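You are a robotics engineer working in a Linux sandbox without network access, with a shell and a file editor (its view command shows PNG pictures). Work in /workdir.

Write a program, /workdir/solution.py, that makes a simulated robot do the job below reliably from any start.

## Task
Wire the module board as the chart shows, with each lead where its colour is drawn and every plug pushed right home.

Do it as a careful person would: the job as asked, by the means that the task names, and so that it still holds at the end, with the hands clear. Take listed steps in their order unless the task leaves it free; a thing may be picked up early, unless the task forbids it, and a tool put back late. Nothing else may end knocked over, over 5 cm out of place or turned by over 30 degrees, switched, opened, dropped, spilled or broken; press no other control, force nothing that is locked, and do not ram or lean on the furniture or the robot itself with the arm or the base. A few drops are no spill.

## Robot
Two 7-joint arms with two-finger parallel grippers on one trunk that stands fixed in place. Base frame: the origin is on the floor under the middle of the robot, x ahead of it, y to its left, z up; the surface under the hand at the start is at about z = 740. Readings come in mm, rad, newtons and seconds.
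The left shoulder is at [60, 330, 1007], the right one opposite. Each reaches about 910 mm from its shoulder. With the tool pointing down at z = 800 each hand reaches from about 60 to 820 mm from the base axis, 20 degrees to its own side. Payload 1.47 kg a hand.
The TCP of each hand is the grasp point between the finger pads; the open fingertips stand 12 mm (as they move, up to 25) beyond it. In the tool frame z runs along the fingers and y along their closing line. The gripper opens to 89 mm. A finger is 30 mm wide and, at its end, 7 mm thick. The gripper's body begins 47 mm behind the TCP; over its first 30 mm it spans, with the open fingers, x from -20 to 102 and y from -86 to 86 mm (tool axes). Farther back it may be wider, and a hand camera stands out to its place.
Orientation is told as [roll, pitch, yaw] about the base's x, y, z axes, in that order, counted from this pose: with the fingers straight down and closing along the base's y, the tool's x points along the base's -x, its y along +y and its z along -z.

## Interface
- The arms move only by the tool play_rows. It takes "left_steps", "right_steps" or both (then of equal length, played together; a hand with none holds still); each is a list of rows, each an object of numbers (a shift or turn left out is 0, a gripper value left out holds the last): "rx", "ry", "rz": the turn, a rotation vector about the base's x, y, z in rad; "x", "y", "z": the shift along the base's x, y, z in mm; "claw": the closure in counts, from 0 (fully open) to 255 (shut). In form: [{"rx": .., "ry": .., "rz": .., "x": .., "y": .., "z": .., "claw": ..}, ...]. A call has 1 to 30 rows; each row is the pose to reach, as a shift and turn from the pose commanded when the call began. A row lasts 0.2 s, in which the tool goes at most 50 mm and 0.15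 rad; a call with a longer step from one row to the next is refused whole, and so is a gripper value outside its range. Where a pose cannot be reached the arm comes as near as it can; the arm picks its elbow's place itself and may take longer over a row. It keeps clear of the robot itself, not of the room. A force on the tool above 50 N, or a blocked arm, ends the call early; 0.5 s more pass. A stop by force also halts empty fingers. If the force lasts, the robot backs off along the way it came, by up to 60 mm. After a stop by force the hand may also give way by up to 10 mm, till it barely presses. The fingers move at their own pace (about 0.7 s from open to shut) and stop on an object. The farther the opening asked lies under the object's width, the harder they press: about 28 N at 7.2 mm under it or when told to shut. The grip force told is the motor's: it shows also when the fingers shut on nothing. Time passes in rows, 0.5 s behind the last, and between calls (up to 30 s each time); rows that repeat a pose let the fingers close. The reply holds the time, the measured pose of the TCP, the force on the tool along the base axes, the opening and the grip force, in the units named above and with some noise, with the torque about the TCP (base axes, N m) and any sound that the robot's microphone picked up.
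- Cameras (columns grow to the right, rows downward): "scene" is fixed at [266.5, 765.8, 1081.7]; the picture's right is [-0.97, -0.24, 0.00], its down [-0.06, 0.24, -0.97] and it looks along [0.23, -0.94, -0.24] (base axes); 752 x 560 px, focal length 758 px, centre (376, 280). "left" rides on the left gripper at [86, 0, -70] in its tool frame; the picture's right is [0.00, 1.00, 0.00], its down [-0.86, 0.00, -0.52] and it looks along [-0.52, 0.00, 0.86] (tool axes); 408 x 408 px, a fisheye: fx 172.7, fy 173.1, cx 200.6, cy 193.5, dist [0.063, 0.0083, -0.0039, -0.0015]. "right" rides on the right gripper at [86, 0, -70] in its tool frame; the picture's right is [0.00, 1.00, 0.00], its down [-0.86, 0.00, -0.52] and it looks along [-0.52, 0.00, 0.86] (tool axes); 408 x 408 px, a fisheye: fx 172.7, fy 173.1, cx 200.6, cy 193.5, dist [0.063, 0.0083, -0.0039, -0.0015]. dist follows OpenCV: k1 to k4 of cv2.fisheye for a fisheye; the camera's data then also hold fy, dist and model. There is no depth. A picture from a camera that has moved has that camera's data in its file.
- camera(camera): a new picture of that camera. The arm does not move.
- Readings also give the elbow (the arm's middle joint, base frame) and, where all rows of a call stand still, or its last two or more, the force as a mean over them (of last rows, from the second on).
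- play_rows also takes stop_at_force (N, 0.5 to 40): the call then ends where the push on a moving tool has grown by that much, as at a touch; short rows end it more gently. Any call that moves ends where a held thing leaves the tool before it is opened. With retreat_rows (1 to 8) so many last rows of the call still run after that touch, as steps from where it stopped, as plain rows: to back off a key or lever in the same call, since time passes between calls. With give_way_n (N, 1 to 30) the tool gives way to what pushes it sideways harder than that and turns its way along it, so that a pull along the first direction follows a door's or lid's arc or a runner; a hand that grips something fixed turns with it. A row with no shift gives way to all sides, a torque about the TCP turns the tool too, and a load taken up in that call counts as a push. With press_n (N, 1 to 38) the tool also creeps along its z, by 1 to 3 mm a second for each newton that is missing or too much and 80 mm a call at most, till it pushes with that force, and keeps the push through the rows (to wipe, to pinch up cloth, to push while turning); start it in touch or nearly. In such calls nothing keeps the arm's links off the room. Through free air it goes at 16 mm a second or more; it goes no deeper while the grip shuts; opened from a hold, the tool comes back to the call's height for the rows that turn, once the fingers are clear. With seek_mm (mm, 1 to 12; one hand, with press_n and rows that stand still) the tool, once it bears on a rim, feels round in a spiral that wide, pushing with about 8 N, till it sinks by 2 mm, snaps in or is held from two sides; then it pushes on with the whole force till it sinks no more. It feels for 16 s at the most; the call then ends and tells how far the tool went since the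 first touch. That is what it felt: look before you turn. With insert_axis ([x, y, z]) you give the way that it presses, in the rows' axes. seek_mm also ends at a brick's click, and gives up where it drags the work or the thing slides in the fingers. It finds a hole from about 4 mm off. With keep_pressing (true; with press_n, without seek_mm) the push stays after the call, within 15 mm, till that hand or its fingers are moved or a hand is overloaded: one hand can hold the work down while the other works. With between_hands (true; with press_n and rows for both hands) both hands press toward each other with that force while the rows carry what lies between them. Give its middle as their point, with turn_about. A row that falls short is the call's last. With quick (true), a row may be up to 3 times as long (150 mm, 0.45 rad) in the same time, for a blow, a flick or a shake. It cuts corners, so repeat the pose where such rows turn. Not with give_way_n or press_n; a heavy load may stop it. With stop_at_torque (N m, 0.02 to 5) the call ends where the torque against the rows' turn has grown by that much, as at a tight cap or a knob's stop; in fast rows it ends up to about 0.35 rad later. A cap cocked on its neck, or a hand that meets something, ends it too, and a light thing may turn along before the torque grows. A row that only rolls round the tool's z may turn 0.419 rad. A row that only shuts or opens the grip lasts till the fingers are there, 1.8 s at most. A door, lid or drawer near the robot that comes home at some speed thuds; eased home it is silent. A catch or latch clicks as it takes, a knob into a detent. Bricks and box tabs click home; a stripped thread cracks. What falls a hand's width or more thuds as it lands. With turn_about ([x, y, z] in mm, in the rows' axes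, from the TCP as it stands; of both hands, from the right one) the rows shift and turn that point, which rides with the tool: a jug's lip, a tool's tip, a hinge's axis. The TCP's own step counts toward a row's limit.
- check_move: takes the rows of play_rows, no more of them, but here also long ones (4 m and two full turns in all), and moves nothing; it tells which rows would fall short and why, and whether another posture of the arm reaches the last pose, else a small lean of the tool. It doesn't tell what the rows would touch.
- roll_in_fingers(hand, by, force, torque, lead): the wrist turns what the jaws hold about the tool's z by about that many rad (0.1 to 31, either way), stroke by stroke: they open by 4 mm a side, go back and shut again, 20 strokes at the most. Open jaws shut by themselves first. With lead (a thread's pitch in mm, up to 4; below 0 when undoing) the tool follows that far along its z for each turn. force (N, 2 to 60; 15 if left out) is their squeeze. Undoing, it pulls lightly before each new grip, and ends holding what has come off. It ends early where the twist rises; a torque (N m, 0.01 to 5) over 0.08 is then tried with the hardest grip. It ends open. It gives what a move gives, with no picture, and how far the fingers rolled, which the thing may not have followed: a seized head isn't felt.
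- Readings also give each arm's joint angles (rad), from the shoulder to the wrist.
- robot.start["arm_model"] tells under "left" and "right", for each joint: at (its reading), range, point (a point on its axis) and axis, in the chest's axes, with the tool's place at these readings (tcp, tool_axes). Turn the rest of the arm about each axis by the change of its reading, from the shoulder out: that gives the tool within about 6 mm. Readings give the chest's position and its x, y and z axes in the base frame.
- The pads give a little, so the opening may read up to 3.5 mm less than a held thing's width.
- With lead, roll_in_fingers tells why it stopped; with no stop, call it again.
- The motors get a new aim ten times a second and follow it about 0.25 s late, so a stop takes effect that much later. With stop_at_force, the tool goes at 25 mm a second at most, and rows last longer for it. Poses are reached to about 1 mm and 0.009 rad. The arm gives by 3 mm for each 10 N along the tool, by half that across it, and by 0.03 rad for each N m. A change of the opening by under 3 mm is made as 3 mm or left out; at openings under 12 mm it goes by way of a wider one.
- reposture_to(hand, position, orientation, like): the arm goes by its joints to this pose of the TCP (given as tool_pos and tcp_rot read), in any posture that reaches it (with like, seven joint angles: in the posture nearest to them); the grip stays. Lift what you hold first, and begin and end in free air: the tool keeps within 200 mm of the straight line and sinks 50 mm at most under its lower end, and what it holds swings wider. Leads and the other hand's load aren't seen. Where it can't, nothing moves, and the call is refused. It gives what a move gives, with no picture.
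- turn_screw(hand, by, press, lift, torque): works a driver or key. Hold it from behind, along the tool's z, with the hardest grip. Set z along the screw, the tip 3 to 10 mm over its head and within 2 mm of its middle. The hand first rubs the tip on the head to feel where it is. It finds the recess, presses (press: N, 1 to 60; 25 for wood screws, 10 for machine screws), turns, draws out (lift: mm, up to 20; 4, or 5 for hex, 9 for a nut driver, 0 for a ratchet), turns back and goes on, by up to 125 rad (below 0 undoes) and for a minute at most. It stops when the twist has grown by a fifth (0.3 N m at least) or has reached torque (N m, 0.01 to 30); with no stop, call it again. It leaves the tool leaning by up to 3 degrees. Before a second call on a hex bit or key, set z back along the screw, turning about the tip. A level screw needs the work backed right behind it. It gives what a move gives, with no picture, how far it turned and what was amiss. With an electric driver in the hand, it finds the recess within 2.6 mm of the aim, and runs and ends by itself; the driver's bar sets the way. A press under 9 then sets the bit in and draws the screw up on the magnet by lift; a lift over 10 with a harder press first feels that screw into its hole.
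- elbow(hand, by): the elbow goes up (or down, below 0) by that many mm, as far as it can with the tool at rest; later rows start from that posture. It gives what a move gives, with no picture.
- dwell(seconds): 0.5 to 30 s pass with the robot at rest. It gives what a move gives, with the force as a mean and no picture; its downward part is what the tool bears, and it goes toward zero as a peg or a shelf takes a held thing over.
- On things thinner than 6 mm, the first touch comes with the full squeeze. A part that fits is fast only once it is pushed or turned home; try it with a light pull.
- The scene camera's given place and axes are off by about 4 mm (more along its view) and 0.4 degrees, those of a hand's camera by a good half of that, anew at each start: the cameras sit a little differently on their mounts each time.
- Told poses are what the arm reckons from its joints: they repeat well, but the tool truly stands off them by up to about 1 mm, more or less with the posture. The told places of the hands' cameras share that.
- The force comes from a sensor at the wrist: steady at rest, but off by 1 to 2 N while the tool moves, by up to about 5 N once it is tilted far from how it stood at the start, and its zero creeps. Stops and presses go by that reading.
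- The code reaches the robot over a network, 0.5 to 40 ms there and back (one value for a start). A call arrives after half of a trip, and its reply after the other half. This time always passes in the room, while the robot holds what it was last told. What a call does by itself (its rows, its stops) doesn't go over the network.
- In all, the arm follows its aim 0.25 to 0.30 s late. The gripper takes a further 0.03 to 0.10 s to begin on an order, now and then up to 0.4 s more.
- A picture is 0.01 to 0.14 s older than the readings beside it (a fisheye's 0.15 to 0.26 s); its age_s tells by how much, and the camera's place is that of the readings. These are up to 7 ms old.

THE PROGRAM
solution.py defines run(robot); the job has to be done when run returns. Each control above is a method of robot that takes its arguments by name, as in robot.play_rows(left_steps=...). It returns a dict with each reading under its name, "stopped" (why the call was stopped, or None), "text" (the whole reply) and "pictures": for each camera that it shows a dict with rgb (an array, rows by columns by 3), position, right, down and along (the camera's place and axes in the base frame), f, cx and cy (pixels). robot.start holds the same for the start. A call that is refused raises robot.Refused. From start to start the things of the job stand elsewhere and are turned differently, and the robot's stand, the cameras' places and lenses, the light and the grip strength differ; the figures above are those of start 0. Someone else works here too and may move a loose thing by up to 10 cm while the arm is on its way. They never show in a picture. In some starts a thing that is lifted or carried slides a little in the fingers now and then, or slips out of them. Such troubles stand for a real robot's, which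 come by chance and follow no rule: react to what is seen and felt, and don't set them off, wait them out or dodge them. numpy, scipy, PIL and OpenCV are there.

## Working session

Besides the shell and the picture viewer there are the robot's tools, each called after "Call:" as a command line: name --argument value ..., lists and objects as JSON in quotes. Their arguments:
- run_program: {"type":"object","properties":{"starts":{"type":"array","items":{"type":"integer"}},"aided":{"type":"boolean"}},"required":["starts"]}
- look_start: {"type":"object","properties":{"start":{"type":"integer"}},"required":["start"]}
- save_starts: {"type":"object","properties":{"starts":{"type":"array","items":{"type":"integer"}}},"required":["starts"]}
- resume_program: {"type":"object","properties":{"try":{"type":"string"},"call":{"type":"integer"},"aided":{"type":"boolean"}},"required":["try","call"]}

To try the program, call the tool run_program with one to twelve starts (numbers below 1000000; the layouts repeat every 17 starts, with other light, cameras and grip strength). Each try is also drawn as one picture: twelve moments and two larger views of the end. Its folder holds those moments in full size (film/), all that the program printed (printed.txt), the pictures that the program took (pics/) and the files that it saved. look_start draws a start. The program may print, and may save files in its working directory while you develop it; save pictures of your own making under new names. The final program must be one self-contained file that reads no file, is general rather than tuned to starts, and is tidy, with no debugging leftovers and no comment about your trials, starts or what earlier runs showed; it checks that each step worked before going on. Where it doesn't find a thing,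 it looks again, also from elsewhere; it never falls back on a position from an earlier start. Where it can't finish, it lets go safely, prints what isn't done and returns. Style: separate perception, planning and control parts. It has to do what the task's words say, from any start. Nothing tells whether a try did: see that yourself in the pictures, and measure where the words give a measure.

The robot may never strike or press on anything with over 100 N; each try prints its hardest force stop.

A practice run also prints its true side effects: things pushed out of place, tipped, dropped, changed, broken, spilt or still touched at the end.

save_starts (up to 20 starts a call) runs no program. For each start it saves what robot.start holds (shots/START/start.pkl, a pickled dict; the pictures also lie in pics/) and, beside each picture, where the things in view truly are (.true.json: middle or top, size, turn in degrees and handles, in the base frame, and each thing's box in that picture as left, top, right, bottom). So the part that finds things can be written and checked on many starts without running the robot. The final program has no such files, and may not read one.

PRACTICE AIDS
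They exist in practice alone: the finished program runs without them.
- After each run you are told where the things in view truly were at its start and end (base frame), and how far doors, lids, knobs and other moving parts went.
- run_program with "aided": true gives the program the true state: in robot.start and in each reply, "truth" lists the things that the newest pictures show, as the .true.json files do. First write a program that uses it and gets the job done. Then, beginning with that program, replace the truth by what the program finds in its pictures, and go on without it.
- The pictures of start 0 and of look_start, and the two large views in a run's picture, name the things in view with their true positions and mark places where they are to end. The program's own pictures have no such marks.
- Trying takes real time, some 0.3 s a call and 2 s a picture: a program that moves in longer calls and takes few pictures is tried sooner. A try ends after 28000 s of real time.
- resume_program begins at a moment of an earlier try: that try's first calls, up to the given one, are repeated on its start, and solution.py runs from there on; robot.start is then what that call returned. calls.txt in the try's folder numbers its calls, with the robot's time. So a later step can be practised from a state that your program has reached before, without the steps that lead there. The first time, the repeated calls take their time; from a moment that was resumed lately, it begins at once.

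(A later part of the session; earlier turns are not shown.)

```bash
cd /workdir && cat src/p5.py
```

```text
# ======================================================================================
# The job
# ======================================================================================

# Viewpoints: x, y, height over the bench, heading, lean, and the camera's turn about the fingers.
# Those for the calibration are the left hand's, and are mirrored for the right one.
CALIBRATION_SPOTS = ((-70, 130, 150, -10, 10, 0), (-110, 60, 170, -20, 15, 90),
                     (-190, 90, 220, -15, 52, 180), (-70, 130, 130, -25, 50, 180))
CHART_SPOTS = ((-150, -20, 190, -10, 55, 180), (-230, 40, 160, 0, 65, 180))
# Those for finding plugs are counted from the place of interest, the first from before the board.
SURVEY_SPOTS = ((-245, 0, 135, 0, 28, 180), (-130, 0, 170, 0, 35, 180),
                (-170, 130, 150, -30, 35, 180), (-170, -130, 150, 30, 35, 180),
                (-50, 0, 200, 0, 15, 180), (-260, 0, 200, 0, 0, 180))

CORD_PULL_LIMIT, SNAG_LIMIT = 8.0, 3.5
SEATING_TOLERANCE = 1.0
MOST_STEPS, MOST_STARTS, MOST_RECHECKS = 70, 5, 3


class Wiring:
    """Looks, plans and acts until the board is wired."""

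    def __init__(self, robot):
        self.rig = Rig(robot)
        self.bench = None
        self.mounts, self.whites, self.rim_heights = {}, {}, {}
        self.views = []
        self.parked = set()
        self.side, self.focus = "right", 0.0
        self.setbacks, self.restarts, self.rechecks = Counter(), Counter(), Counter()
        self.unsure, self.proven = set(), set()

    # ---- Getting about ---------------------------------------------------------------

    def move_to(self, side, tool, joints=None):
        """Take the empty hand to a pose; tells whether it got there."""
        rig, arm = self.rig, self.rig.arms[side]
        start, obstacles = rig.joints(side), rig.balls(OTHER_SIDE[side])
        goals = [joints]
        if joints is None:
            goals = [goal for goal in [arm.solve(tool, start), *arm.postures(tool)]
                     if goal is not None and arm_clearance(self.bench, arm, goal, obstacles) > 5]
            goals.sort(key=lambda goal: np.abs(goal - start).max() + 2 * goal[2] ** 2)
        self.parked.discard(side)
        for goal in goals:
            path = plan_transit(self.bench, arm, rig.joints(side), goal, obstacles)
            if path and all(rig.swing(side, posture, tool if posture is goal else None)
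                            for posture in path):
                return True
        log("NO WAY", side, tool[:3, 3].round(), len(goals))  #DBG
        return False

    def park(self, side):
        if side not in self.parked and self.move_to(side, park_pose(side)):
            self.parked.add(side)

    def work_with(self, side):
        """Get the other arm out of this one's way."""
        self.side = side
        self.park(OTHER_SIDE[side])

    def let_go(self, side):
        """Open the fingers and draw the hand back; tells whether no cord held it at first."""
        rig, start = self.rig, self.rig.tool(side)
        back, across = -start[:3, 2], start[:3, 1]
        ways = ((OPEN, back + 0.2 * UP), (ASTRIDE, back - 0.3 * UP),
                (NARROW, back + across), (NARROW, back - across), (OPEN, back + 2 * UP))
        for snags, (gap, way) in enumerate(ways):
            rig.set_gap(side, gap)
            rig.slide(side, shifted(start, 90 * unit(way)), step=3, stop_at_force=SNAG_LIMIT)
            if not rig.state["stopped"]:
                return snags == 0
            log("NO: SNAG", (rig.tool(side)[:3, 3] - start[:3, 3]).round())  #DBG
            self.look("scene"), self.look(side)  #DBG
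            rig.slide(side, shifted(start, 25 * back), step=3, stop_at_force=SNAG_LIMIT)
        self.unsure.update(self.bench.seated)
        return False

    def withdraw(self, side):
        """Draw the empty hand level out from among the cords."""
        tool, inward = self.rig.tool(side), self.bench.board[:3, 0]
        if way := overhang(self.bench, tool):
            self.rig.slide(side, shifted(tool, -way * inward), stop_at_force=SNAG_LIMIT)

    # ---- Looking ---------------------------------------------------------------------

    def look(self, camera):
        view = self.rig.picture(camera)
        view.remount(self.mounts.get(camera, np.zeros(6)))
        return view

    def look_from(self, sides, spot):
        """A list with the view from a viewpoint or from near it; empty if no hand gets there."""
        for side, swerve in itertools.product(sides, (0, -25, 25)):
            self.work_with(side)
            tool = viewpoint(self.bench.board, *np.add(spot, [0, 0, 0, swerve, 0, 0]))
            if self.move_to(side, tool):
                return [self.look(side)]
        return []

    def sights(self, views, colour, besides=None):
        """The evidence of a colour in these views, but for the known plugs other than one."""
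        known = [plug for plug in [*self.bench.seated.values(), *self.bench.loose]
                 if plug.colour == colour and plug is not besides]
        return [Sight(view, colour, self.whites[view.camera], self.bench.board).without(known)
                for view in views if view.camera in self.whites]

    def locate_board(self):
        """The views that show the board and its rough pose; the hands look about if need be."""
        views = [self.look(camera) for camera in (*SIDES, "scene")]
        board = find_board(views)
        for side, turn in itertools.product(SIDES, (0.6, -1.2)):
            if board is None:
                tool, sign = self.rig.tool(side), SIDES[side]
                self.rig.slide(side, make_pose(tool[:3, 3] + [-15, 40 * sign, 25],
                                               rotation([0, -0.15, sign * turn]) @ tool[:3, :3]))
                views += [self.look(side), self.look("scene")]
                board = find_board(views)
        if board is None:
            raise Unfinished("the module board was not found")
        return views, board

    def feel_height(self, side):
        """Feel with the fingertips how high the sockets' rims are, as this arm reckons."""
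        rig, board = self.rig, self.bench.board
        between = carried(board, SIDES[side] * SOCKETS[2:4].mean(axis=0))
        spot = viewpoint(board, 0, 0, 0, 0, 30, 180)
        fingers = carried(spot, hand_points(OPEN))
        tips = fingers[fingers[:, 2] < fingers[:, 2].min() + 0.1].mean(axis=0)
        spot = shifted(spot, between - tips)
        if not (self.move_to(side, shifted(spot, 50 * UP))
                and rig.slide(side, shifted(spot, 9 * UP))):
            return
        rig.slide(side, shifted(spot, -8 * UP), step=2, stop_at_force=3)
        height = carried(rig.tool(side), hand_points(OPEN))[:, 2].min()
        if rig.state["stopped"] and abs(height - between[2]) < 5:
            self.rim_heights[side] = height
        log("FELT", side, round(height, 2), side in self.rim_heights)  #DBG
        rig.slide(side, shifted(spot, 50 * UP))

    def calibrate_cameras(self, views):
        """Measure the board's pose and the cameras' mounts and colour casts."""
        for side, sign in SIDES.items():
            for spot in CALIBRATION_SPOTS:
                views += self.look_from([side], np.multiply(spot, [1, sign, 1, sign, 1, sign]))
            self.bench.board = calibrate(views, self.bench.board, 3)[0]
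            self.feel_height(side)
        views.append(self.look("scene"))
        if self.rim_heights:
            self.bench.board[2, 3] = np.mean(list(self.rim_heights.values()))
        self.bench.board, self.mounts, useful = calibrate(views, self.bench.board, 0)
        if min(useful[side] for side in SIDES) < 2:
            raise Unfinished("the hand cameras could not be calibrated on the sockets")
        for camera in useful:
            self.whites[camera] = white_of([view for view in views if view.camera == camera],
                                           self.bench.board)
        log("BOARD", self.bench.board[:3, 3].round(2), round(heading_of(self.bench.board) / DEG, 2), dict(useful))  #DBG
        note_state(self)  #DBG

    def read_wiring(self, views):
        """The sockets' colours on the chart, as the most views agree."""
        readings = Counter()
        for side, spot in [(None, None), *itertools.product(("right", "left"), CHART_SPOTS)]:
            if side is not None:
                views = self.look_from([side], spot)
            readings.update(read_chart(view, self.bench.board, self.whites[view.camera])
                            for view in views if view.camera in self.whites)
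            del readings[None]
            log("CHART", list(readings.values()))  #DBG
            if readings and 2 * max(readings.values()) - sum(readings.values()) >= 2:
                break
        if not readings:
            raise Unfinished("the chart could not be read")
        return readings.most_common(1)[0][0]

    def get_bearings(self):
        for side in SIDES:
            self.rig.set_gap(side, OPEN)
        views, board = self.locate_board()
        self.bench = Bench(board)
        self.calibrate_cameras(views)
        self.bench.wiring = self.read_wiring(views)

    def spot_plugs(self, views, colours):
        """Find the loose plugs of these colours anew."""
        bench = self.bench
        bench.loose = [plug for plug in bench.loose if plug.colour not in colours]
        for colour in colours:
            if count := len(bench.open_sockets(colour)):
                bench.loose += find_plugs(colour, self.sights(views, colour), bench.board, count)

    def survey(self, spots):
        """Look from these viewpoints, and find the loose plugs in all views that still hold."""
        for x, y, *posing in spots:
            spot = (x, np.clip(y + self.focus, -260, 260), *posing)
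            self.views += self.look_from([self.side, OTHER_SIDE[self.side]], spot)
        self.views = [view for view in self.views if view.camera != "scene"] + [self.look("scene")]
        self.spot_plugs(self.views, COLOURS)
        note_plugs("SURVEY", self.bench, self.bench.loose)  #DBG

    # ---- Choosing --------------------------------------------------------------------

    def plan_for(self, plugs, clearing=False):
        """The best job for one of these loose plugs: into a socket, else out into the open."""
        bench, arms = self.bench, self.rig.arms
        for leans, rolled in ((LEANS, False), (STEEPER_LEANS, True)):
            jobs = []
            for plug in plugs:
                grasps = clean(find_grasps(bench, plug, leans, rolled))
                sockets, doubt = bench.open_sockets(plug.colour), 2 * self.setbacks[plug.colour]
                jobs += [replace(job, cost=job.cost + doubt)
                         for job in insertion_jobs(bench, plug, grasps, sockets)]
            if job := cheapest(bench, arms, jobs):
                return job
        jobs = []
        for plug in plugs if clearing else ():
            grasps = find_grasps(bench, plug, MOVING_LEANS, True, True) + end_grasps(bench, plug)
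            jobs += clearing_jobs(bench, plug, grasps)
        return cheapest(bench, arms, jobs)

    def seems_easy(self, plug):
        return plug.match >= 0.72 and self.setbacks[plug.colour] < 3

    def choose(self):
        """The next job: a begun lead is finished first, or laid anew if that cannot be."""
        bench = self.bench
        colours = [colour for colour in COLOURS
                   if bench.open_sockets(colour) and self.restarts[colour] < MOST_STARTS]
        begun = [plug for plug in bench.seated.values() if plug.colour in colours][:1]
        colours = [plug.colour for plug in begun] or colours
        if not colours:
            return None
        if not begun or self.setbacks[colours[0]] < 5:
            for spots, choosy, clearing in ((SURVEY_SPOTS[:1], True, False),
                                            (SURVEY_SPOTS[1:2], True, True),
                                            (SURVEY_SPOTS[2:], False, True)):
                self.survey(spots)
                plugs = [plug for plug in bench.loose
                         if plug.colour in colours and (self.seems_easy(plug) or not choosy)]
                if job := self.plan_for(plugs, clearing):
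                    return job
        for plug in begun:
            self.restarts[plug.colour] += 1
            self.setbacks[plug.colour] = 0
            if self.restarts[plug.colour] < MOST_STARTS:
                sockets = bench.sockets_of(plug.colour)
                jobs = insertion_jobs(bench, plug, socket_grasps(plug), sockets)
                return cheapest(bench, self.rig.arms, jobs)
        return None

    # ---- One plug --------------------------------------------------------------------

    def stand_off(self, job, standoff):
        self.work_with(job.side)
        tool = job.grasp.tool(standoff)
        joints = self.rig.arms[job.side].solve(tool, job.route[1][1])
        if joints is None or not self.move_to(job.side, tool, joints):
            self.rig.arms[job.side].refused.append(job.route[1][1])
            raise Setback("no way to the plug")

    def close_in(self, job):
        """Bring the hand over a loose plug, measuring it on the way; gives the revised job."""
        plug, earlier, self.views = job.plug, self.views, []
        for standoff in (HOVER, LIFT):
            self.stand_off(job, standoff)
            self.views.append(self.look(job.side))
            sights = self.sights(self.views + earlier, plug.colour, plug)
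            plug.pose = fit_either_way(plug.colour, sights, self.bench.board, plug.middle,
                                       heading_of(plug.pose), pitch_of(plug.pose)).pose
            plug.match = outline_match(sights[:len(self.views)], [plug.pose])
            note_plugs("CLOSE", self.bench, [plug])  #DBG
            if plug.match < 0.5:
                raise Setback("the plug is not where it was")
            if standoff == HOVER:
                self.spot_plugs(self.views + earlier, [c for c in COLOURS if c != plug.colour])
            job = self.replan(job)
        return job

    def alike(self, job, grasps):
        """The best job with this one's hand and socket and one of these grasps, or None."""
        sockets = [] if job.socket is None else [job.socket]
        jobs = [other for other in insertion_jobs(self.bench, job.plug, clean(grasps), sockets)
                if other.side == job.side]
        return cheapest(self.bench, self.rig.arms, jobs)

    def replan(self, job):
        """The job for a plug that has been measured anew, with the same hand if that can be."""
        job = (self.alike(job, find_grasps(self.bench, job.plug, LEANS))
               or self.plan_for([job.plug], clearing=True))
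        if job is None:
            raise Setback("the plug is out of reach")
        note_job(self, job, "  REJOB")  #DBG
        return job

    def take(self, job):
        """Close the fingers on the job's plug."""
        rig, side, grasp = self.rig, job.side, job.grasp
< truncated lines 300-333 >
...         rig.slide(job.side, job.grasp.tool(LIFT), stop_at_force=SNAG_LIMIT)
            job = rolled
            self.take(job)
        return job

    def carry(self, job, route):
        """Carry the held plug through these poses; gives how many it passed without trouble."""
        rig, side = self.rig, job.side

        def slack():
            return np.linalg.norm(rig.load(side)) < CORD_PULL_LIMIT

        for passed, (tool, joints) in enumerate(route):
            arrived = rig.swing(side, joints, tool, slack)
            if not rig.holds(side, job.grasp.width):
                self.let_go(side)
                raise Setback("the plug slipped out of the fingers")
            if not arrived:
                self.unsure.update(self.bench.seated)
                return passed
        return len(route)

    def lay_down(self, side, tool):
        """Lower the held plug toward this tool pose until it rests, and leave it there."""
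        self.rig.slide(side, tool, step=5, stop_at_force=4)
        self.let_go(side)

    def take_back(self, job, passed, reason):
        """Return the held plug to where it came from, from so far along its route."""
        route = job.route[passed:0:-1]
        if self.rig.holds(job.side, job.grasp.width) and self.carry(job, route) == len(route):
            self.lay_down(job.side, job.grasp.tool(3))
        else:
            self.let_go(job.side)
        raise Setback(reason)

    def enter(self, side, home, sweeping):
        """Bring the held plug's nose into the socket below it; tells whether that worked."""
        rig = self.rig
        for again in (False, True):
            if again:
                rig.slide(side, shifted(home, (NOSE_LENGTH + 6) * UP), step=4, stop_at_force=6)
                rig.rake(side, 60)
            rig.slide(side, shifted(home, (NOSE_LENGTH + 1.5) * UP), step=4, stop_at_force=6)
            if (sweeping or again) and rig.holds(side):
                rig.sweep(side)
            if not rig.holds(side):
                return False
            if rig.seek(side, 9 if again else 6) and (rig.snapped or rig.is_caught(side)):
                return True
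            log("NO: not found")  #DBG
            rig.slide(side, shifted(rig.tool(side), 12 * UP), step=5, stop_at_force=15)
        return False

    def shake_out(self, side, number, home, attempt):
        """Lead the held plug up, away from its other end and back, so that its cord falls anew."""
        board, plug = self.bench.board, self.bench.seated[number]
        other = self.bench.other_end(plug) or plug
        away = np.sign(within(board, plug.middle)[1] - within(board, other.middle)[1])
        behind = (-1) ** attempt
        for offset in ((0, 10 * away, 50), (0, 60 * away, 110),
                       (25 * behind, 25 * away, 55), (0, 0, 30)):
            self.rig.slide(side, shifted(home, board[:3, :3] @ offset), stop_at_force=SNAG_LIMIT)

    def feel_seating(self, side, number):
        """How far the plug in a socket stands proud; one that is nearly home is pressed down.

        It is felt until two readings agree, since a pinched cord lifts a plug again only slowly.
        """
        rim = self.bench.board[2, 3]
        arm_error = self.rim_heights.get(side, rim) - rim
        gauge = shifted(gauge_pose(self.bench.seated[number]), arm_error * UP)
        last = None
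        for _ in range(6):
            nearly = last is not None and abs(last - SEATING_TOLERANCE) < 0.3
            proud = self.rig.tamp(side, gauge, TAMPING_FORCE if nearly else TOUCHING_FORCE)
            if proud is None:
                continue
            if last is not None and (min(proud, last) > 1.5 * SEATING_TOLERANCE
                                     or abs(proud - last) < 0.5):
                return proud
            last = proud
        return np.inf if last is None else last

    def grip_afresh(self, side, grasp):
        """Close the fingers on a standing plug; tells whether they hold it."""
        rig = self.rig
        rig.set_gap(side, grasp.opening)
        rig.slide(side, grasp.tool(), step=5, stop_at_force=10)
        rig.rest()
        rig.tare(side)
        rig.set_gap(side, 0)
        rig.snapped = False
        return rig.holds(side)

    def clear_under(self, side, number, home, attempt):
        """Clear the socket under the held plug of cords and enter it, or else lay the plug down."""
        rig = self.rig
        log("NO: CURE")  #DBG
        self.look("scene"), self.look(side)  #DBG
        rig.rake(side, 55 + 8 * attempt)
        self.look("scene"), self.look(side)  #DBG
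        self.shake_out(side, number, home, attempt)
        if self.enter(side, home, True):
            return True
        rig.slide(side, shifted(home, 30 * UP - 90 * self.bench.board[:3, 0]))
        rig.slide(side, shifted(rig.tool(side), -60 * UP), step=5, stop_at_force=4)
        return False

    def is_hindered(self, side, grasp):
        """Whether something kept the fingers from reaching a grasp or from closing there."""
        return (self.rig.gap(side) > HELD_GAP
                or distance(self.rig.tool(side)[:3, 3], grasp.tool()[:3, 3]) > 5)

    def press_home(self, side, number, latched, expected=False):
        """See that the plug in a socket is right home, and let go of it.

        A plug that has not latched, or that was home before, is gripped afresh and pushed again.
        Any other that stands proud is taken out while the socket is cleared of cords.
        One that cannot be gripped for cords counts as present only if it is expected there.
        """
        rig, plug, mouth = self.rig, self.bench.seated[number], self.bench.socket(number)
        grasp, present, home = socket_grasps(plug)[0], True, False
        for attempt in range(7):
            proud = self.feel_seating(side, number) if latched else np.inf
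            present, home = proud > -2 * SEATING_TOLERANCE, proud < SEATING_TOLERANCE
            if home or attempt == 6:
                break
            if not self.grip_afresh(side, grasp):
                log("NO: NO GRIP", rig.gap(side), (rig.tool(side)[:3, 3] - grasp.tool()[:3, 3]).round())  #DBG
                present, home = expected and self.is_hindered(side, grasp), plug in self.proven
                break
            if plug in self.proven:
                log("NO: SHOVE")  #DBG
                if home := not rig.push(side, mouth):
                    break
                self.proven.remove(plug)
            elif not latched and attempt % 3 < 2:
                rig.pull(side, mouth, 2.5)
                rig.seek(side)
                latched = rig.push(side, mouth)
            elif not rig.pull(side, mouth, NOSE_LENGTH + 6):
                log("NO: stuck")  #DBG
                latched = True
            elif present := self.clear_under(side, number, grasp.tool(), attempt):
                latched = rig.push(side, mouth)
            else:
                break
        self.unsure.add(number)
        if not present:
            log("NO PLUG in", number, rig.gap(side))  #DBG
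            del self.bench.seated[number]
        undisturbed = self.let_go(side)
        if present and home:
            self.proven.add(plug)
            if undisturbed:
                self.unsure.remove(number)

    def plug_in(self, job):
        """Take the held plug from just over its socket right home."""
        rig, bench, side, home = self.rig, self.bench, job.side, job.route[-1][0]
        self.look(side), note_hold(self, job, rig.tool(side) @ np.linalg.inv(job.grasp.grip), 0)  #DBG
        rig.rest()
        rig.tare(side)
        self.unsure.add(job.socket)
        if not self.enter(side, home, False):
            rig.slide(side, job.route[-2][0], step=6)
            self.take_back(job, len(job.route) - 2, "the plug did not find its socket")
        latched = rig.push(side, bench.socket(job.socket), lean=1.5)
        log("PRESSED", latched, True, (rig.tool(side)[:3, 3] - home[:3, 3]).round(1))  #DBG
        bench.loose = [plug for plug in bench.loose if plug is not job.plug]
        bench.seated[job.socket] = Plug(job.plug.colour, job.goal)
        self.press_home(side, job.socket, latched)
        if job.socket not in bench.seated:
            raise Setback("the plug did not stay in its socket")

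    def perform(self, job):
        """Take a plug and bring it to the job's goal."""
        rig, bench = self.rig, self.bench
        standing = [number for number, plug in bench.seated.items() if plug is job.plug]
        if standing:
            self.take(job)
        else:
            job = self.take_flat(self.close_in(job))
        bench.failed_grasps.append(job.grasp.tool())
        for number in standing:
            self.unsure.add(number)
            if not rig.pull(job.side, bench.socket(number), NOSE_LENGTH + 6):
                self.let_go(job.side)
                raise Setback("the plug did not come out of its socket")
            del bench.seated[number]
        for passed, (tool, joints) in enumerate(job.route[1:3]):
            lifted = rig.slide(job.side, tool, step=8, stop_at_force=CORD_PULL_LIMIT)
            if not lifted and (rig.state["stopped"] or not rig.swing(job.side, joints, tool)):
                self.unsure.update(bench.seated)
                self.take_back(job, passed, "the plug is held back")
        self.focus = 0.6 * within(bench.board, job.goal[:3, 3])[1]
        route = job.route[3:-1]
        passed = self.carry(job, route)
        if passed < len(route):
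            self.take_back(job, passed + 2, "the cord or the arm is held back")
        if job.socket is None:
            self.setbacks[job.plug.colour] += 1
            self.lay_down(job.side, job.route[-1][0])
        else:
            self.plug_in(job)
            self.setbacks[job.plug.colour] = 0
        if standing:
            bench.failed_grasps.pop()
        else:
            bench.failed_grasps.clear()

    # ---- The whole board -------------------------------------------------------------

    def feel_again(self, number, expected=True):
        """Press the plug in a socket home once more, or strike it off if the socket is empty."""
        plug = self.bench.seated[number]
        grasp = socket_grasps(plug)[0]
        self.unsure.add(number)
        for side in nearer_first(plug.middle):
            self.work_with(side)
            if self.move_to(side, grasp.tool(LIFT + 15)):
                self.press_home(side, number, True, expected)
                log("REPRESSED", number, number not in self.unsure, number in self.bench.seated)  #DBG
                self.views = []
                return

    def inspect(self, numbers):
        """Look at these sockets and feel those that seem amiss; tells whether any really were."""
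        bench, before, odd = self.bench, set(self.bench.seated), {}
        for group in np.array_split(np.arange(len(SOCKETS)), 4):
            if chosen := sorted(set(group.tolist()) & set(numbers)):
                y = SOCKETS[chosen, 1].mean()
                sides = nearer_first(bench.socket(chosen[0]))
                views = self.look_from(sides, (-120, y, 70, 0, 55, 180)) + [self.look("scene")]
                for number in chosen:
                    plug = (bench.seated.get(number)
                            or Plug(bench.wiring[number], bench.home(number, 0)))
                    match = standing_match(self.sights(views, plug.colour, plug), plug.pose)
                    log("SEAT", number, plug.colour, int(number in bench.seated), round(match, 2))  #DBG
                    if (match > 0.45) != (number in bench.seated):
                        odd[number] = plug
        bench.seated.update(odd)
        doubted_colours = {plug.colour for plug in odd.values()}
        bench.loose = [plug for plug in bench.loose if plug.colour not in doubted_colours]
        for number in odd:
            self.feel_again(number, expected=number not in before)
        self.unsure &= set(bench.seated)
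        return set(bench.seated) != before

    def attempt(self, job):
        note_job(self, job, "JOB")  #DBG
        try:
            self.perform(job)
        except Setback as setback:
            log("SETBACK", setback)  #DBG
            print(f"Setback with the {job.plug.colour} lead: {setback}.")
            self.setbacks[job.plug.colour] += 1
        self.withdraw(self.side)

    def take_stock(self):
        """Find out what is in the doubtful sockets, which are all if a plug was heard to pop."""
        doubted = self.unsure - set(self.bench.seated)
        if self.rig.popped:
            log("NO: POP heard")  #DBG
            self.rig.popped, doubted = False, set(range(len(SOCKETS)))
            self.unsure.update(doubted)
        self.inspect(doubted)

    def due_rechecks(self):
        return [number for number in sorted(self.unsure & set(self.bench.seated))
                if self.rechecks[number] < MOST_RECHECKS]

    def wire(self):
        """Work until every socket has its plug and has passed inspection, or nothing more helps."""
        bench = self.bench
        for _ in range(MOST_STEPS):
            self.take_stock()
            if job := self.choose():
                self.attempt(job)
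            elif doubted := self.due_rechecks():
                self.rechecks.update(doubted)
                for number in doubted:
                    self.feel_again(number)
            elif not self.inspect(range(len(SOCKETS))) and not self.due_rechecks():
                unfinished = [colour for colour in COLOURS if bench.open_sockets(colour)]
                self.restarts.update(unfinished)
                if all(self.restarts[colour] >= MOST_STARTS for colour in unfinished):
                    return
                self.views, self.focus = [], -self.focus

    def shortcomings(self):
        """What is not done, in words."""
        if self.bench is None or not self.bench.wiring:
            yield "No lead has been plugged in."
            return
        for number, colour in enumerate(self.bench.wiring):
            socket = f"socket {number + 1} from the left"
            if number not in self.bench.seated:
                yield f"There is no {colour} plug in {socket}."
            elif number in self.unsure:
                yield f"The {colour} plug in {socket} may not be right home."

    def stand_clear(self):
        """Let go of whatever is still held and take both hands away from the work."""
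        for side in (self.side, OTHER_SIDE[self.side]):
            if self.rig.gap(side) < NARROW - 1:
                self.let_go(side)
            self.park(side)


def run(robot):
    wiring = Wiring(robot)
    try:
        wiring.get_bearings()
        wiring.wire()
    except (Unfinished, robot.Refused) as reason:
        print("The work was broken off:", reason)
    if wiring.bench is not None:
        wiring.stand_clear()
    print("\n".join(wiring.shortcomings()) or "The board is wired, with every plug home.")
```

```bash
cd /workdir && cat lg.sh sm.sh; ./lg.sh runs/039_start62 0 420 "XXXX" | cut -c1-220 | head -120
```

```text
#!/bin/bash
# lg.sh dir from to : trimmed log between sim times
awk -v a=$2 -v b=$3 '{if(match($0,/t=[0-9.]+/)){t=substr($0,RSTART+2,RLENGTH-2)+0}; if(t>=a&&t<=b)print}' $1/log.txt | grep -v "${4:-XXXX}" | sed -e 's/ q \[[^]]*\]//' -e 's/ el \[[^]]*\]//' -e "s/'insert_axis': \[0, 0, -1\], //" -e 's/the [a-z]* tool went since the first touch:/went/' -e 's/stopped in row [0-9]* ([a-z]* hand):/STOP/' -e 's/; the commanded pose.*//' -e 's/the force on the tool changed by as much as was asked/force/' -e 's/it sank and bears again, or is held from two sides/sank/' -e 's/  */ /g' -e 's/\[ /[/g' -e 's/ \]/]/g' -e 's/ gap / g/' | cut -c1-200
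#!/bin/bash
# compact: one line per job
for d in "$@"; do echo "== $d"; grep -E "^(JOB|  REJOB|SETBACK|END|NO|REFUSED|PRESSED|REPRESSED|MISSED|  TAMPED|SEAT|Trace|[A-Za-z]*Error)|PIC|passed its limit|blocked|thud" $d/log.txt | awk '/PIC/{p=$2;next} /^JOB/{printf "\n#%s %s %s",p,$2,$3; job=$0; next} /REJOB/{job=$0;next} {if(job!=""){sub(/^ *(RE)?JOB t=[0-9]* [a-z]*/,"",job); printf "%s",job; job=""}; if(/^SEAT/){if($4!=1||$5<0.6)printf " S%s:%s/%s",$2,$4,$5} else if(/passed its limit|blocked/){printf " |FORCESTOP %s %s",$1,$3} else if(/thud/){printf " |THUD %s",$1} else printf " |%s",$0}' | sed -e 's/  */ /g' -e 's/\[ /[/g' -e 's/\.\([] ]\)/\1/g' -e "s/PRESSED True True \[[^]]*\]/OK/g" -e "s/| TAMPED /T/g" -e 's/ d[0-9-]* a-[12] r-*0 o30//' -e 's/lean/L/' -e 's/SETBACK the plug/SB/g'| cut -c1-${W:-260}; echo; done
 t=1.4 l rows2 [368.9 130.9 1099.8] F [0.01 -0.02 0.] g29.6 
 t=2.8 r rows2 [419.4 -195. 1039.5] F [0.01 -0.03 -0.03] g29.6 
 PIC 1 left
 PIC 2 right
 PIC 3 scene
 t=7.8 r swing [411.6 -269. 1082.9] F [-0.1 0. 0.] g29.6 dq0.03 
 t=10.0 r swing [400.1 -340.3 1099.7] F [0.1 -0.1 -0.2] g29.6 dq0.01 
 t=11.8 l swing [640.1 130.9 890.3] F [-0.1 0.1 -0.2] g29.6 dq0.02 
 PIC 4 left
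 t=16.1 l swing [619.5 93.6 894.9] F [0.3 0. -0.3] g29.6 dq0.01 
 t=19.4 l swing [600.2 62. 909.9] F [-0.3 0. -0.4] g29.6 dq0.02 
 PIC 5 left
 t=22.3 l swing [610.3 101.1 970.1] F [-0.1 -0.8 -1.2] g29.6 dq0.02 
 t=24.1 l swing [519.7 91.9 960.1] F [-0.3 -0.6 -1.] g29.6 dq0.04 
 PIC 6 left
 t=26.8 l swing [640.3 131. 870.2] F [-0.3 -0.3 -1.7] g29.6 dq0.12 
 PIC 7 left
 t=30.8 l swing [703.4 96. 854.2] F [0.2 -0.4 -0.9] g29.6 dq0.01 
 t=31.7 l rows2 [704.3 97. 814.5] F [0.2 -0.5 -1.] g29.6 
 t=33.6 l rows9 [703.7 96.6 805.4] F [0.1 -0.2 -0.6] g29.6 {'stop_at_force': 3} STOP force
FELT left 776.19 True
 t=34.6 l rows2 [703.3 95.7 853.7] F [-0.1 -0.5 -1.] g29.6 
 t=36.2 l swing [595.1 282. 1027.6] F [0.2 -1. -0.7] g29.6 dq0.03 
 t=37.9 l swing [399.4 340.3 1099.7] F [0. -0.3 -0.6] g29.6 dq0.01 
 t=40.2 r swing [542.3 -265.1 1032.9] F [0.1 -0.2 -0.2] g29.6 dq0.04 
 t=42.5 r swing [633.6 -132.1 889.7] F [-0.1 0. -0.3] g29.6 dq0.02 
 PIC 8 right
 t=46.9 r swing [611.7 -94.2 893.2] F [0. -0.1 -0.2] g29.6 dq0.03 
 t=50.1 r swing [592.9 -61.8 909.2] F [0. -0.2 0.] g29.6 dq0.04 
 PIC 9 right
 t=53.0 r swing [601.8 -101.8 967.4] F [0.2 -0.4 -0.4] g29.6 dq0.03 
 t=54.9 r swing [513.1 -92.1 959.] F [0.1 0. -0.7] g29.6 dq0.05 
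 PIC 10 right
 t=57.8 r swing [633.6 -131.8 868.9] F [0.3 0. -0.7] g29.6 dq0.12 
 PIC 11 right
 t=62.0 r swing [702. -99.2 855.7] F [0.1 -0.1 -0.2] g29.6 dq0.01 
 t=62.9 r rows2 [702.6 -98.8 814.8] F [0. -0.1 0.] g29.6 
 t=65.1 r rows9 [702.3 -98.6 805.1] F [0.1 -0.1 0.2] g29.6 {'stop_at_force': 3} STOP force
FELT right 775.95 True
 t=66.2 r rows3 [701.8 -100.4 855.4] F [0. 0.1 -0.6] g29.6 
 PIC 12 scene
BOARD [702.37 -1.11 776.07] -0.22 {'left': 5, 'right': 5, 'scene': 2}
CHART [4]
 t=69.6 r swing [457.2 -0.1 874.7] F [0.3 0.1 -0.7] g29.6 dq0.01 
 PIC 13 right
 PIC 14 scene
SURVEY red [-81. 250. -29.] h-18 p-0 m0.80 err [0.3 -0.9 0.1] tilt 90
SURVEY red [-67. 294. -29.] h-18 p-0 m0.77 err [0.3 -1.3 0.1] tilt 90
SURVEY yellow [-98. -103. -13.] h-21 p15 m0.82 err [-7.1 7. 16.] tilt 90
SURVEY yellow [-86. -62. -13.] h-21 p14 m0.84 err [-8.8 3.1 16.5] tilt 90
SURVEY green [-145. -156. -23.] h4 p18 m0.86 err [-1.3 3. 5.6] tilt 90
SURVEY green [-130. -199. -23.] h1 p17 m0.86 err [-1.8 3.8 5.9] tilt 90
SURVEY blue [-79. -12. -29.] h-0 p-0 m0.86 err [-0.6 -1.1 0.1] tilt 90
SURVEY blue [-85. 33. -29.] h5 p-0 m0.85 err [-1.1 -0.6 0.1] tilt 90
SURVEY black [-102. 81. -29.] h-22 p-0 m0.82 err [-0.7 -0.9 0.1] tilt 90
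SURVEY black [-85. 123. -29.] h-22 p-0 m0.82 err [-0.6 -1.5 0.1] tilt 90
JOB t=71 blue [-85. 33. -29.] h5 p-0 l lean30 d0 a-1 r0 o30 -> 3 f-0 turn175 c3.5
 t=77.6 r swing [399.5 -340.5 1100.3] F [0.3 0.1 -0.5] g29.6 dq0.01 
 t=80.2 l swing [551.4 245.8 1036.4] F [0.2 -0.4 -0.7] g29.6 dq0.01 
 t=82.2 l swing [601. 31.2 881.6] F [0.2 -0.4 -1.] g29.6 dq0.02 
 PIC 15 left
CLOSE blue [-84. 33. -29.] h5 p-0 m0.87 err [-0.8 -0.9 0.1] tilt 90
 REJOB t=83 blue [-84. 33. -29.] h5 p-0 l lean30 d0 a-1 r0 o30 -> 3 f-0 turn175 c3.5
 t=89.6 l swing [601.8 30.9 817.] F [0.1 -0.4 -1.] g29.6 dq0.02 
 PIC 16 left
CLOSE blue [-84. 33. -29.] h5 p-0 m0.88 err [-0.6 -1. 0.1] tilt 90
 REJOB t=91 blue [-84. 33. -29.] h5 p-0 l lean30 d0 a-1 r0 o30 -> 3 f-0 turn175 c3.5
 t=91.9 l swing [601.9 31. 816.9] F [0.1 -0.4 -0.9] g29.6 dq0.02 
 t=93.5 l rows1 [601.7 29.9 794.] F [0. -0.5 -0.8] g29.6 
 t=95.8 l rows5 [602.7 31.4 771.8] F [0.4 -0.4 -0.7] g29.6 {'stop_at_force': 6} 
 AT [0.7 0.8 0.6]
 t=97.2 l rows2 [601.7 31.1 771.7] F [0.24 -0.43 -0.78] g14.1 
 t=99.6 l rows6 [602.5 30.4 816.2] F [0.2 -0.3 -1.2] g14.1 {'stop_at_force': 8.0} 
 t=100.3 l rows1 [602. 30.4 816.2] F [0.1 -0.1 -1.] g14.1 {'stop_at_force': 8.0} 
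 t=101.5 l swing [582.3 25.2 901.4] F [0.5 -0.4 -1.2] g14.1 dq0.01 
 t=102.8 l swing [565.5 22.8 987.2] F [0.5 -0.3 -0.7] g14.1 dq0.03 
 t=104.0 l swing [548.2 22.8 1073.2] F [0.4 -0.5 -0.6] g14.1 dq0.01 
 t=105.4 l swing [505.7 7.3 1075.6] F [0.5 0.5 -0.5] g14.1 dq0.03 
 t=106.9 l swing [459.8 -6.4 1075.8] F [0.3 0.5 -0.4] g14.1 dq0.05 
 t=107.9 l swing [459.4 -6. 1025.6] F [0.2 0.3 -0.5] g14.1 dq0.08 
 t=109.3 l swing [512.4 20.5 971.4] F [0.4 0.3 -0.8] g14.1 dq0.15 
 t=111.0 l swing [567.3 46.6 914.5] F [0.3 -0.4 -1.1] g14.1 dq0.02 
 t=112.9 l swing [623.8 72.9 854.3] F [0.1 -1.1 -1.6] g14.1 dq0.05 
 t=113.9 l swing [679.1 72.3 836.3] F [-0.3 -1.3 -1.6] g14.1 dq0.05 
 PIC 17 left
 HOLD2 g14.1 est [0. 0. 0.] [0. -0.] m0.00 true [-0.1 -0.2 -0.9] tilt 1
 t=117.3 l rows4 [678.2 73.2 822.7] F [0.1 -0.9 -1.5] g14.1 {'stop_at_force': 6} 
 t=120.7 l rows7 [675.8 72.4 809.5] F [-2.2 -0.21 4.2] g14.1 {'press_n': 12.0, 'seek_mm': 6} went [-1.8, -0.7, -9.6]|STOP sank
 t=121.9 l rows3 [675.9 72. 809.6] F [-2.12 3.02 0.84] g14.1 
 t=123.0 l rows3 [675.7 72.9 809.6] F [2.38 -4.64 -1.9] g14.1 
 t=124.2 l rows3 [675.8 72.5 809.6] F [0.59 -1.64 -0.81] g14.1 
 t=125.4 l rows3 [676.8 72.5 810.2] F [-4.16 0.62 5.09] g14.1 
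 t=126.5 l rows3 [676.7 72.9 809.7] F [-4.82 0.1 8.81] g14.1 
 t=127.7 l rows3 [676.9 72.5 808.9] F [-4.64 0.38 11.89] g14.1 
 t=128.9 l rows3 [676.9 72.5 806.7] F [-3.17 -0.03 13.42] g14.1 
 t=130.0 l rows3 [677.2 72.7 804.9] F [-3.1 -0.31 15.39] g14.1 heard: snap
 t=131.6 l rows5 [677.1 72.6 804.9] F [-1.44 -1.1 1.79] g14.1 
PRESSED True True [-1.4 -0.4 0.3]
 t=132.7 l rows2 [677.3 72.8 803.] F [-0.11 -0.71 -0.9] g20.1 
 t=134.9 l rows2 [689.3 73.5 841.1] F [-0.1 -0.9 -1.8] g20.1 {'stop_at_force': 6} 
 t=136.0 l rows2 [689.3 73. 840.6] F [0.09 -0.83 -1.61] g9.9 
 t=139.0 l rows15 [690.1 73.1 831.8] F [-0.3 -0.6 -0.2] g9.9 {'stop_at_force': 4.0} STOP force
 TAMPED 0.1 9.9
 t=140.2 l rows2 [689.8 73.1 831.4] F [-0.02 -0.81 -1.08] g20.1 
 t=141.1 l rows1 [689.2 73. 840.2] F [0.1 -0.8 -1.5] g20.1 {'stop_at_force': 6} 
 t=142.3 l rows2 [689.4 73.3 840.2] F [-0.01 -1. -1.36] g9.9 
 t=145.3 l rows15 [690.1 72.5 831.8] F [-0.2 -0.8 -0.3] g9.9 {'stop_at_force': 4.0} STOP force
 TAMPED 0.1 9.9
 t=146.4 l rows2 [689.9 72.6 831.4] F [-0.02 -0.92 -1.17] g30.0 
 t=152.8 l rows29 [619.4 73. 888.4] F [0.2 -0.8 -1.3] g30.0 {'stop_at_force': 3.5} 
 t=155.0 l swing [457.5 44.3 875.3] F [0.3 0. -0.7] g30.0 dq0.10 
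 PIC 18 left
 PIC 19 scene
SURVEY red [-80. 249. -29.] h-18 p-0 m0.78 err [0.9 -1.3 0.1] tilt 90
SURVEY red [-67. 293. -29.] h-18 p-0 m0.76 err [0.7 -1.8 0.1] tilt 90
SURVEY yellow [-91. -111. -29.] h-16 p-0 m0.81 err [0.3 -0.6 0.1] tilt 90
SURVEY yellow [-77. -67. -29.] h-20 p-0 m0.82 err [-0.3 -1.5 0.1] tilt 90
SURVEY green [-144. -156. -24.] h-1 p19 m0.84 err [-0.4 3.3 5.] tilt 90
SURVEY green [-130. -198. -23.] h-3 p18 m0.86 err [-1.3 4.3 5.8] tilt 90
SURVEY blue [-95. 59. -22.] h-165 p23 m0.84 err [1.2 -0.5 -0.1] tilt 67
```

```bash
cd /workdir && cat src/p4.py; cat tl.py t22.py
```

```text
# ======================================================================================
# Control
# ======================================================================================

TOUCHING_FORCE, TAMPING_FORCE, SEEKING_FORCE = 4.0, 9.0, 12.0
# The steps of a push or pull: the force, and how many degrees the plug is rocked ahead and aside.
LOAD_STEPS = ((10, 0, 0), (14, 0, 0), (17, 0, 0), (19, 0, 0), (20, 0.5, 0), (20, 2, 0), (20, 4, 0),
              (20, -2, 0), (20, 1, 2), (20, 1, -2), (24, 0, 0), (26, 2, 0), (26, 4, 0), (26, -3, 0))


def floats(values):
    return [float(value) for value in values]


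def as_row(move):
    return dict(zip(("x", "y", "z", "rx", "ry", "rz"), floats(move)))


def closure(gap):
    return int(np.clip(255 * (1 - gap / 89), 0, 255))


def move_between(start, goal):
    return np.r_[goal[:3, 3] - start[:3, 3], rotation_vector(goal[:3, :3] @ start[:3, :3].T)]


class Rig:
    """The robot's moves and readings in terms of poses."""

    def __init__(self, robot):
        self.robot = robot
        self.state = robot.start
        self.arms = {side: Arm(robot.start, side) for side in SIDES}
        self.snapped = self.popped = False
        self.idle_force = {}

    def listen(self, reply):
        """Note whether a reply tells of a plug snapping in or popping out, and hand it on."""
        heard = " ".join(line for line in reply["text"].splitlines() if line.startswith("heard"))
        self.snapped |= "snap" in heard
        self.popped |= "pop" in heard
        return reply

    def tool(self, side):
        axes = Rotation.from_euler("xyz", self.state[side + "_tcp_rot"]).as_matrix() @ FINGERS_DOWN
        return make_pose(self.state[side + "_tool_pos"], axes)

    def joints(self, side):
        return np.array(self.state[side + "_joint angles"])

    def gap(self, side):
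        return self.state[side + "_finger_gap"]

    def force(self, side):
        return np.array(self.state.get(side + "_mean force", self.state[side + "_wrist_force"]))

    def tare(self, side):
        self.idle_force[side] = self.force(side)

    def load(self, side):
        """The force on the tool since it was tared."""
        return self.force(side) - self.idle_force[side]

    def balls(self, side):
        """Balls that enclose an arm and its hand as they stand."""
        middles, radii = self.arms[side].balls(self.joints(side))
        hand = carried(self.tool(side), [[0, 0, -100], [0, 0, -30], [90, 0, -80]])
        return np.vstack([middles, hand]), np.r_[radii, 60, 65, 25]

    def holds(self, side, width=HELD_GAP):
        """Whether the jaws hold a part of a plug that is at least this wide."""
        return width - 2.5 < self.gap(side) < HELD_GAP * np.sqrt(2) + 1

    def outline(self):
        """The robot's hands and forearms as convex sets of points."""
        ball = unit([p for p in itertools.product((-1, 0, 1), repeat=3) if any(p)])
        parts = []
        for side, arm in self.arms.items():
            parts += [carried(self.tool(side), part) for part in hand_parts(round(self.gap(side)))]
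            middles, radii = arm.balls(self.joints(side))
            balls = [middle + radius * ball for middle, radius in zip(middles, radii)]
            parts += [np.vstack(pair) for pair in zip(balls, balls[1:])]
        return parts

    def rest(self):
        self.state = self.listen(self.robot.dwell(seconds=0.5))

    def picture(self, camera):
        """A picture of the robot at rest, and the robot's outline at that time."""
        if camera in SIDES:
            self.rest()
        reply = self.listen(self.robot.camera(camera=camera))
        note_picture(self, camera, reply)  #DBG
        return View(camera, reply["pictures"][camera], self.outline())

    def play(self, side, rows, **options):
        """Play rows on one hand; tells whether they ran to their end."""
        self.state = self.listen(self.robot.play_rows(**{side + "_steps": rows}, **options))
        note_move(self, side, "rows%d" % len(rows), options)  #DBG
        return not self.state["stopped"]

    def slide(self, side, goal, step=25.0, **options):
        """Move the tool straight to a pose; tells whether it got there."""
        move = move_between(self.tool(side), goal)
        steps = max(np.linalg.norm(move[:3]) / step, np.linalg.norm(move[3:]) / 0.1)
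        count = int(min(28, steps)) + 1
        rows = [as_row(move * k / count) for k in range(1, count + 1)]
        return (self.play(side, rows, **options)
                and distance(self.tool(side)[:3, 3], goal[:3, 3]) < 5)

    def set_gap(self, side, gap):
        self.play(side, [{"claw": closure(gap)}] * 2)

    def spread(self, side, by=30):
        """Open the fingers wider while they bear on something, which rolls that aside."""
        gaps = self.gap(side) + np.linspace(3, by, 10)
        self.play(side, [{"claw": closure(gap)} for gap in gaps], press_n=4)

    def nudge(self, side, shift, turn=np.zeros(3)):
        """Change the tool's aim a little and rest there, so that the force reads as a mean."""
        return self.play(side, [as_row(np.r_[shift, turn])] * 3)

    def seek(self, side, radius=6):
        """Feel for the hole below the held plug; tells whether the nose sank in."""
        self.snapped = False
        return not self.play(side, [{}] * 7, press_n=SEEKING_FORCE, insert_axis=[0, 0, -1],
                             seek_mm=radius)

    def sweep(self, side, radius=9.0):
        """Draw the held plug's nose lightly round the spot below it, which brushes cords aside."""
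        start = self.tool(side)
        self.nudge(side, [radius, 0, 0])
        rows = [as_row([radius * (np.cos(angle) - 1), radius * np.sin(angle), 0])
                for angle in np.linspace(-1, 3 * np.pi, 28).clip(0)]
        self.play(side, rows, press_n=4, insert_axis=[0, 0, -1])
        self.nudge(side, 4 * UP)
        self.slide(side, shifted(start, (self.tool(side) - start)[2, 3] * UP), step=4)

    def rake(self, side, reach):
        """Draw the held plug's nose over the spot below it toward the robot, and any cord along."""
        start = shifted(self.tool(side), 6 * UP)
        ahead = unit(start[:3, 2] * [1, 1, 0])
        self.slide(side, shifted(start, 22 * ahead), stop_at_force=6)
        self.slide(side, shifted(self.tool(side), -26 * UP), step=3, stop_at_force=3)
        self.nudge(side, 0.5 * UP)
        self.slide(side, shifted(self.tool(side), -(22 + reach) * ahead), step=5, stop_at_force=6)
        self.slide(side, shifted(self.tool(side), 28 * UP), stop_at_force=6)
        self.slide(side, shifted(start, 10 * UP), stop_at_force=6)

    def work(self, side, mouth, way, done, lean=0.0):
        """Push (way 1) or pull (way -1) the held plug in its socket until done(); tells if it was.

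        A plug passes the latch only when it stands straight, so the hand is kept from bending under
        the load, yields to side forces, and rocks a plug that sticks. It eases off at the end.
        """
        start, aim = self.tool(side), np.zeros(6)
        forward = unit(np.cross(UP, start[:3, 2]))
        for wanted, ahead, aside in LOAD_STEPS:
            tool, force = self.tool(side), self.load(side)
            if done() or np.hypot(*force[:2]) > 20 or not self.holds(side):
                break
            rocking = (way * (lean + ahead) * forward + aside * np.cross(forward, UP)) * DEG
            turn = rotation_vector(rotation(rocking) @ start[:3, :3] @ tool[:3, :3].T)
            yielding = np.clip(0.25 * force[:2], -1.5, 1.5)
            loading = np.clip((force[2] - way * wanted) / 1.4, -4, 4)
            shift = np.r_[yielding, loading] + np.cross(turn, tool[:3, 3] - mouth)
            if not self.nudge(side, shift, turn):
                return False
            aim += np.r_[shift, turn]
        succeeded = done()
        self.play(side, [as_row(share * (move_between(start, self.tool(side)) - aim))
                         for share in (0.3, 0.6, 0.9, 0.9, 0.9)])
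        return succeeded

    def push(self, side, mouth, lean=0.0):
        """Push the held plug into the socket at this mouth; tells whether it snapped in."""
        return self.work(side, mouth, 1, lambda: self.snapped, lean)

    def pull(self, side, mouth, rise):
        """Draw the held plug so far up out of the socket at this mouth; tells whether it came."""
        start, popped = self.tool(side), self.popped
        came = self.work(side, mouth, -1,
                         lambda: (self.tool(side) - start)[2, 3] > min(rise, 6))
        left = rise - (self.tool(side) - start)[2, 3]
        if came and left > 1:
            came = self.slide(side, shifted(self.tool(side), left * UP), step=5, stop_at_force=10)
        self.snapped, self.popped = False, popped
        return came and self.holds(side)

    def tamp(self, side, gauge, force):
        """Press on a standing plug's shoulder; gives how far above the gauge pose the hand stopped.

        It gives None if the fingertips stuck on the boot or a cord, or slid off the shoulder.
        """
        self.set_gap(side, min(max(self.gap(side), HELD_GAP) + 6, NARROW + 4))
        self.slide(side, shifted(gauge, 9 * UP), stop_at_force=6)
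        self.set_gap(side, ASTRIDE)
        self.slide(side, shifted(gauge, -9 * UP), step=1.2, stop_at_force=force)
        log("  TAMPED", round((self.tool(side) - gauge)[2, 3], 1), self.gap(side))  #DBG
        return (self.tool(side) - gauge)[2, 3] if abs(self.gap(side) - ASTRIDE) < 1.7 else None

    def is_caught(self, side):
        """Whether the held plug resists being moved to either side, as it does in a socket."""
        across, forces = self.tool(side)[:3, 1], []
        for shift in (4, -8, 4):
            self.nudge(side, shift * across)
            forces.append(self.force(side) @ across)
        return forces[1] - forces[0] > 4

    def swing(self, side, joints, tool=None, free=lambda: True, splits=3):
        """Go by the joints to a posture, in short legs and while free(); tells if it got there."""
        arm, start = self.arms[side], self.joints(side)
        tool = arm.forward(joints)[0] if tool is None else tool
        if np.all(np.abs(joints - start) < [0.9, 0.9, 0.9, 0.9, 1.7, 1.2, 2.6]):
            angles = Rotation.from_matrix(tool[:3, :3] @ FINGERS_DOWN).as_euler("xyz")
            try:
                self.state = self.listen(self.robot.reposture_to(
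                    hand=side, position=floats(tool[:3, 3]), orientation=floats(angles),
                    like=floats(joints)))
                note_move(self, side, "swing", joints.round(2))  #DBG
                return not self.state["stopped"] and free()
            except self.robot.Refused:
                log("  refused", side, joints.round(2), traceback.format_exc()[-160:].strip())  #DBG
                splits -= 1
                if splits < 0:
                    log("REFUSED", joints.round(1))  #DBG
                    arm.refused.append(joints)
                    return False
        return (self.swing(side, (start + joints) / 2, None, free, splits)
                and self.swing(side, joints, tool, free, splits))
import sys,pickle,glob,numpy as np
# timeline of plugs standing in sockets
for d in sys.argv[1:]:
    board=pickle.load(open(d+'/state.pkl','rb'))[0]; bx=board[0,3]; by=board[1,3]
    ys=np.array([(2-i//2)*98+(-24 if i%2 else 24) for i in range(10)])+by
    H={}
    for f in sorted(glob.glob(d+'/v*.pkl')):
        c,p,st,T=pickle.load(open(f,'rb'))
        for t in T or []:
            x,y,z=t['centre']; k=int(np.abs(ys-y).argmin())
            if abs(x-bx)<4 and abs(ys[k]-y)<4 and 786<z<803:
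                h=H.setdefault(k,[])
                if not h or h[-1][1]!=z: h.append((int(f[-7:-4]),z))
    print(d,' '.join(f"{k}:"+','.join(f'{z-788:.0f}@{n}' for n,z in h) for k,h in sorted(H.items(),key=lambda a:a[1][0])))
from lib1 import *
ims=[]
for a in sys.argv[1:]:
    d,n,k=a.split(':'); board,mounts,whites,rig,view=load('runs/'+d); b=S.Bench(board); v=view(n); h=b.home(int(k),0)
    im=crop(v,h[:3,3]+[-20,0,10],110 if v.camera=='scene' else 70,330); cv2.putText(im,a,(2,14),0,.5,(0,255,255)); ims.append(im)
mont(ims,4,'v/m.png',1)
```

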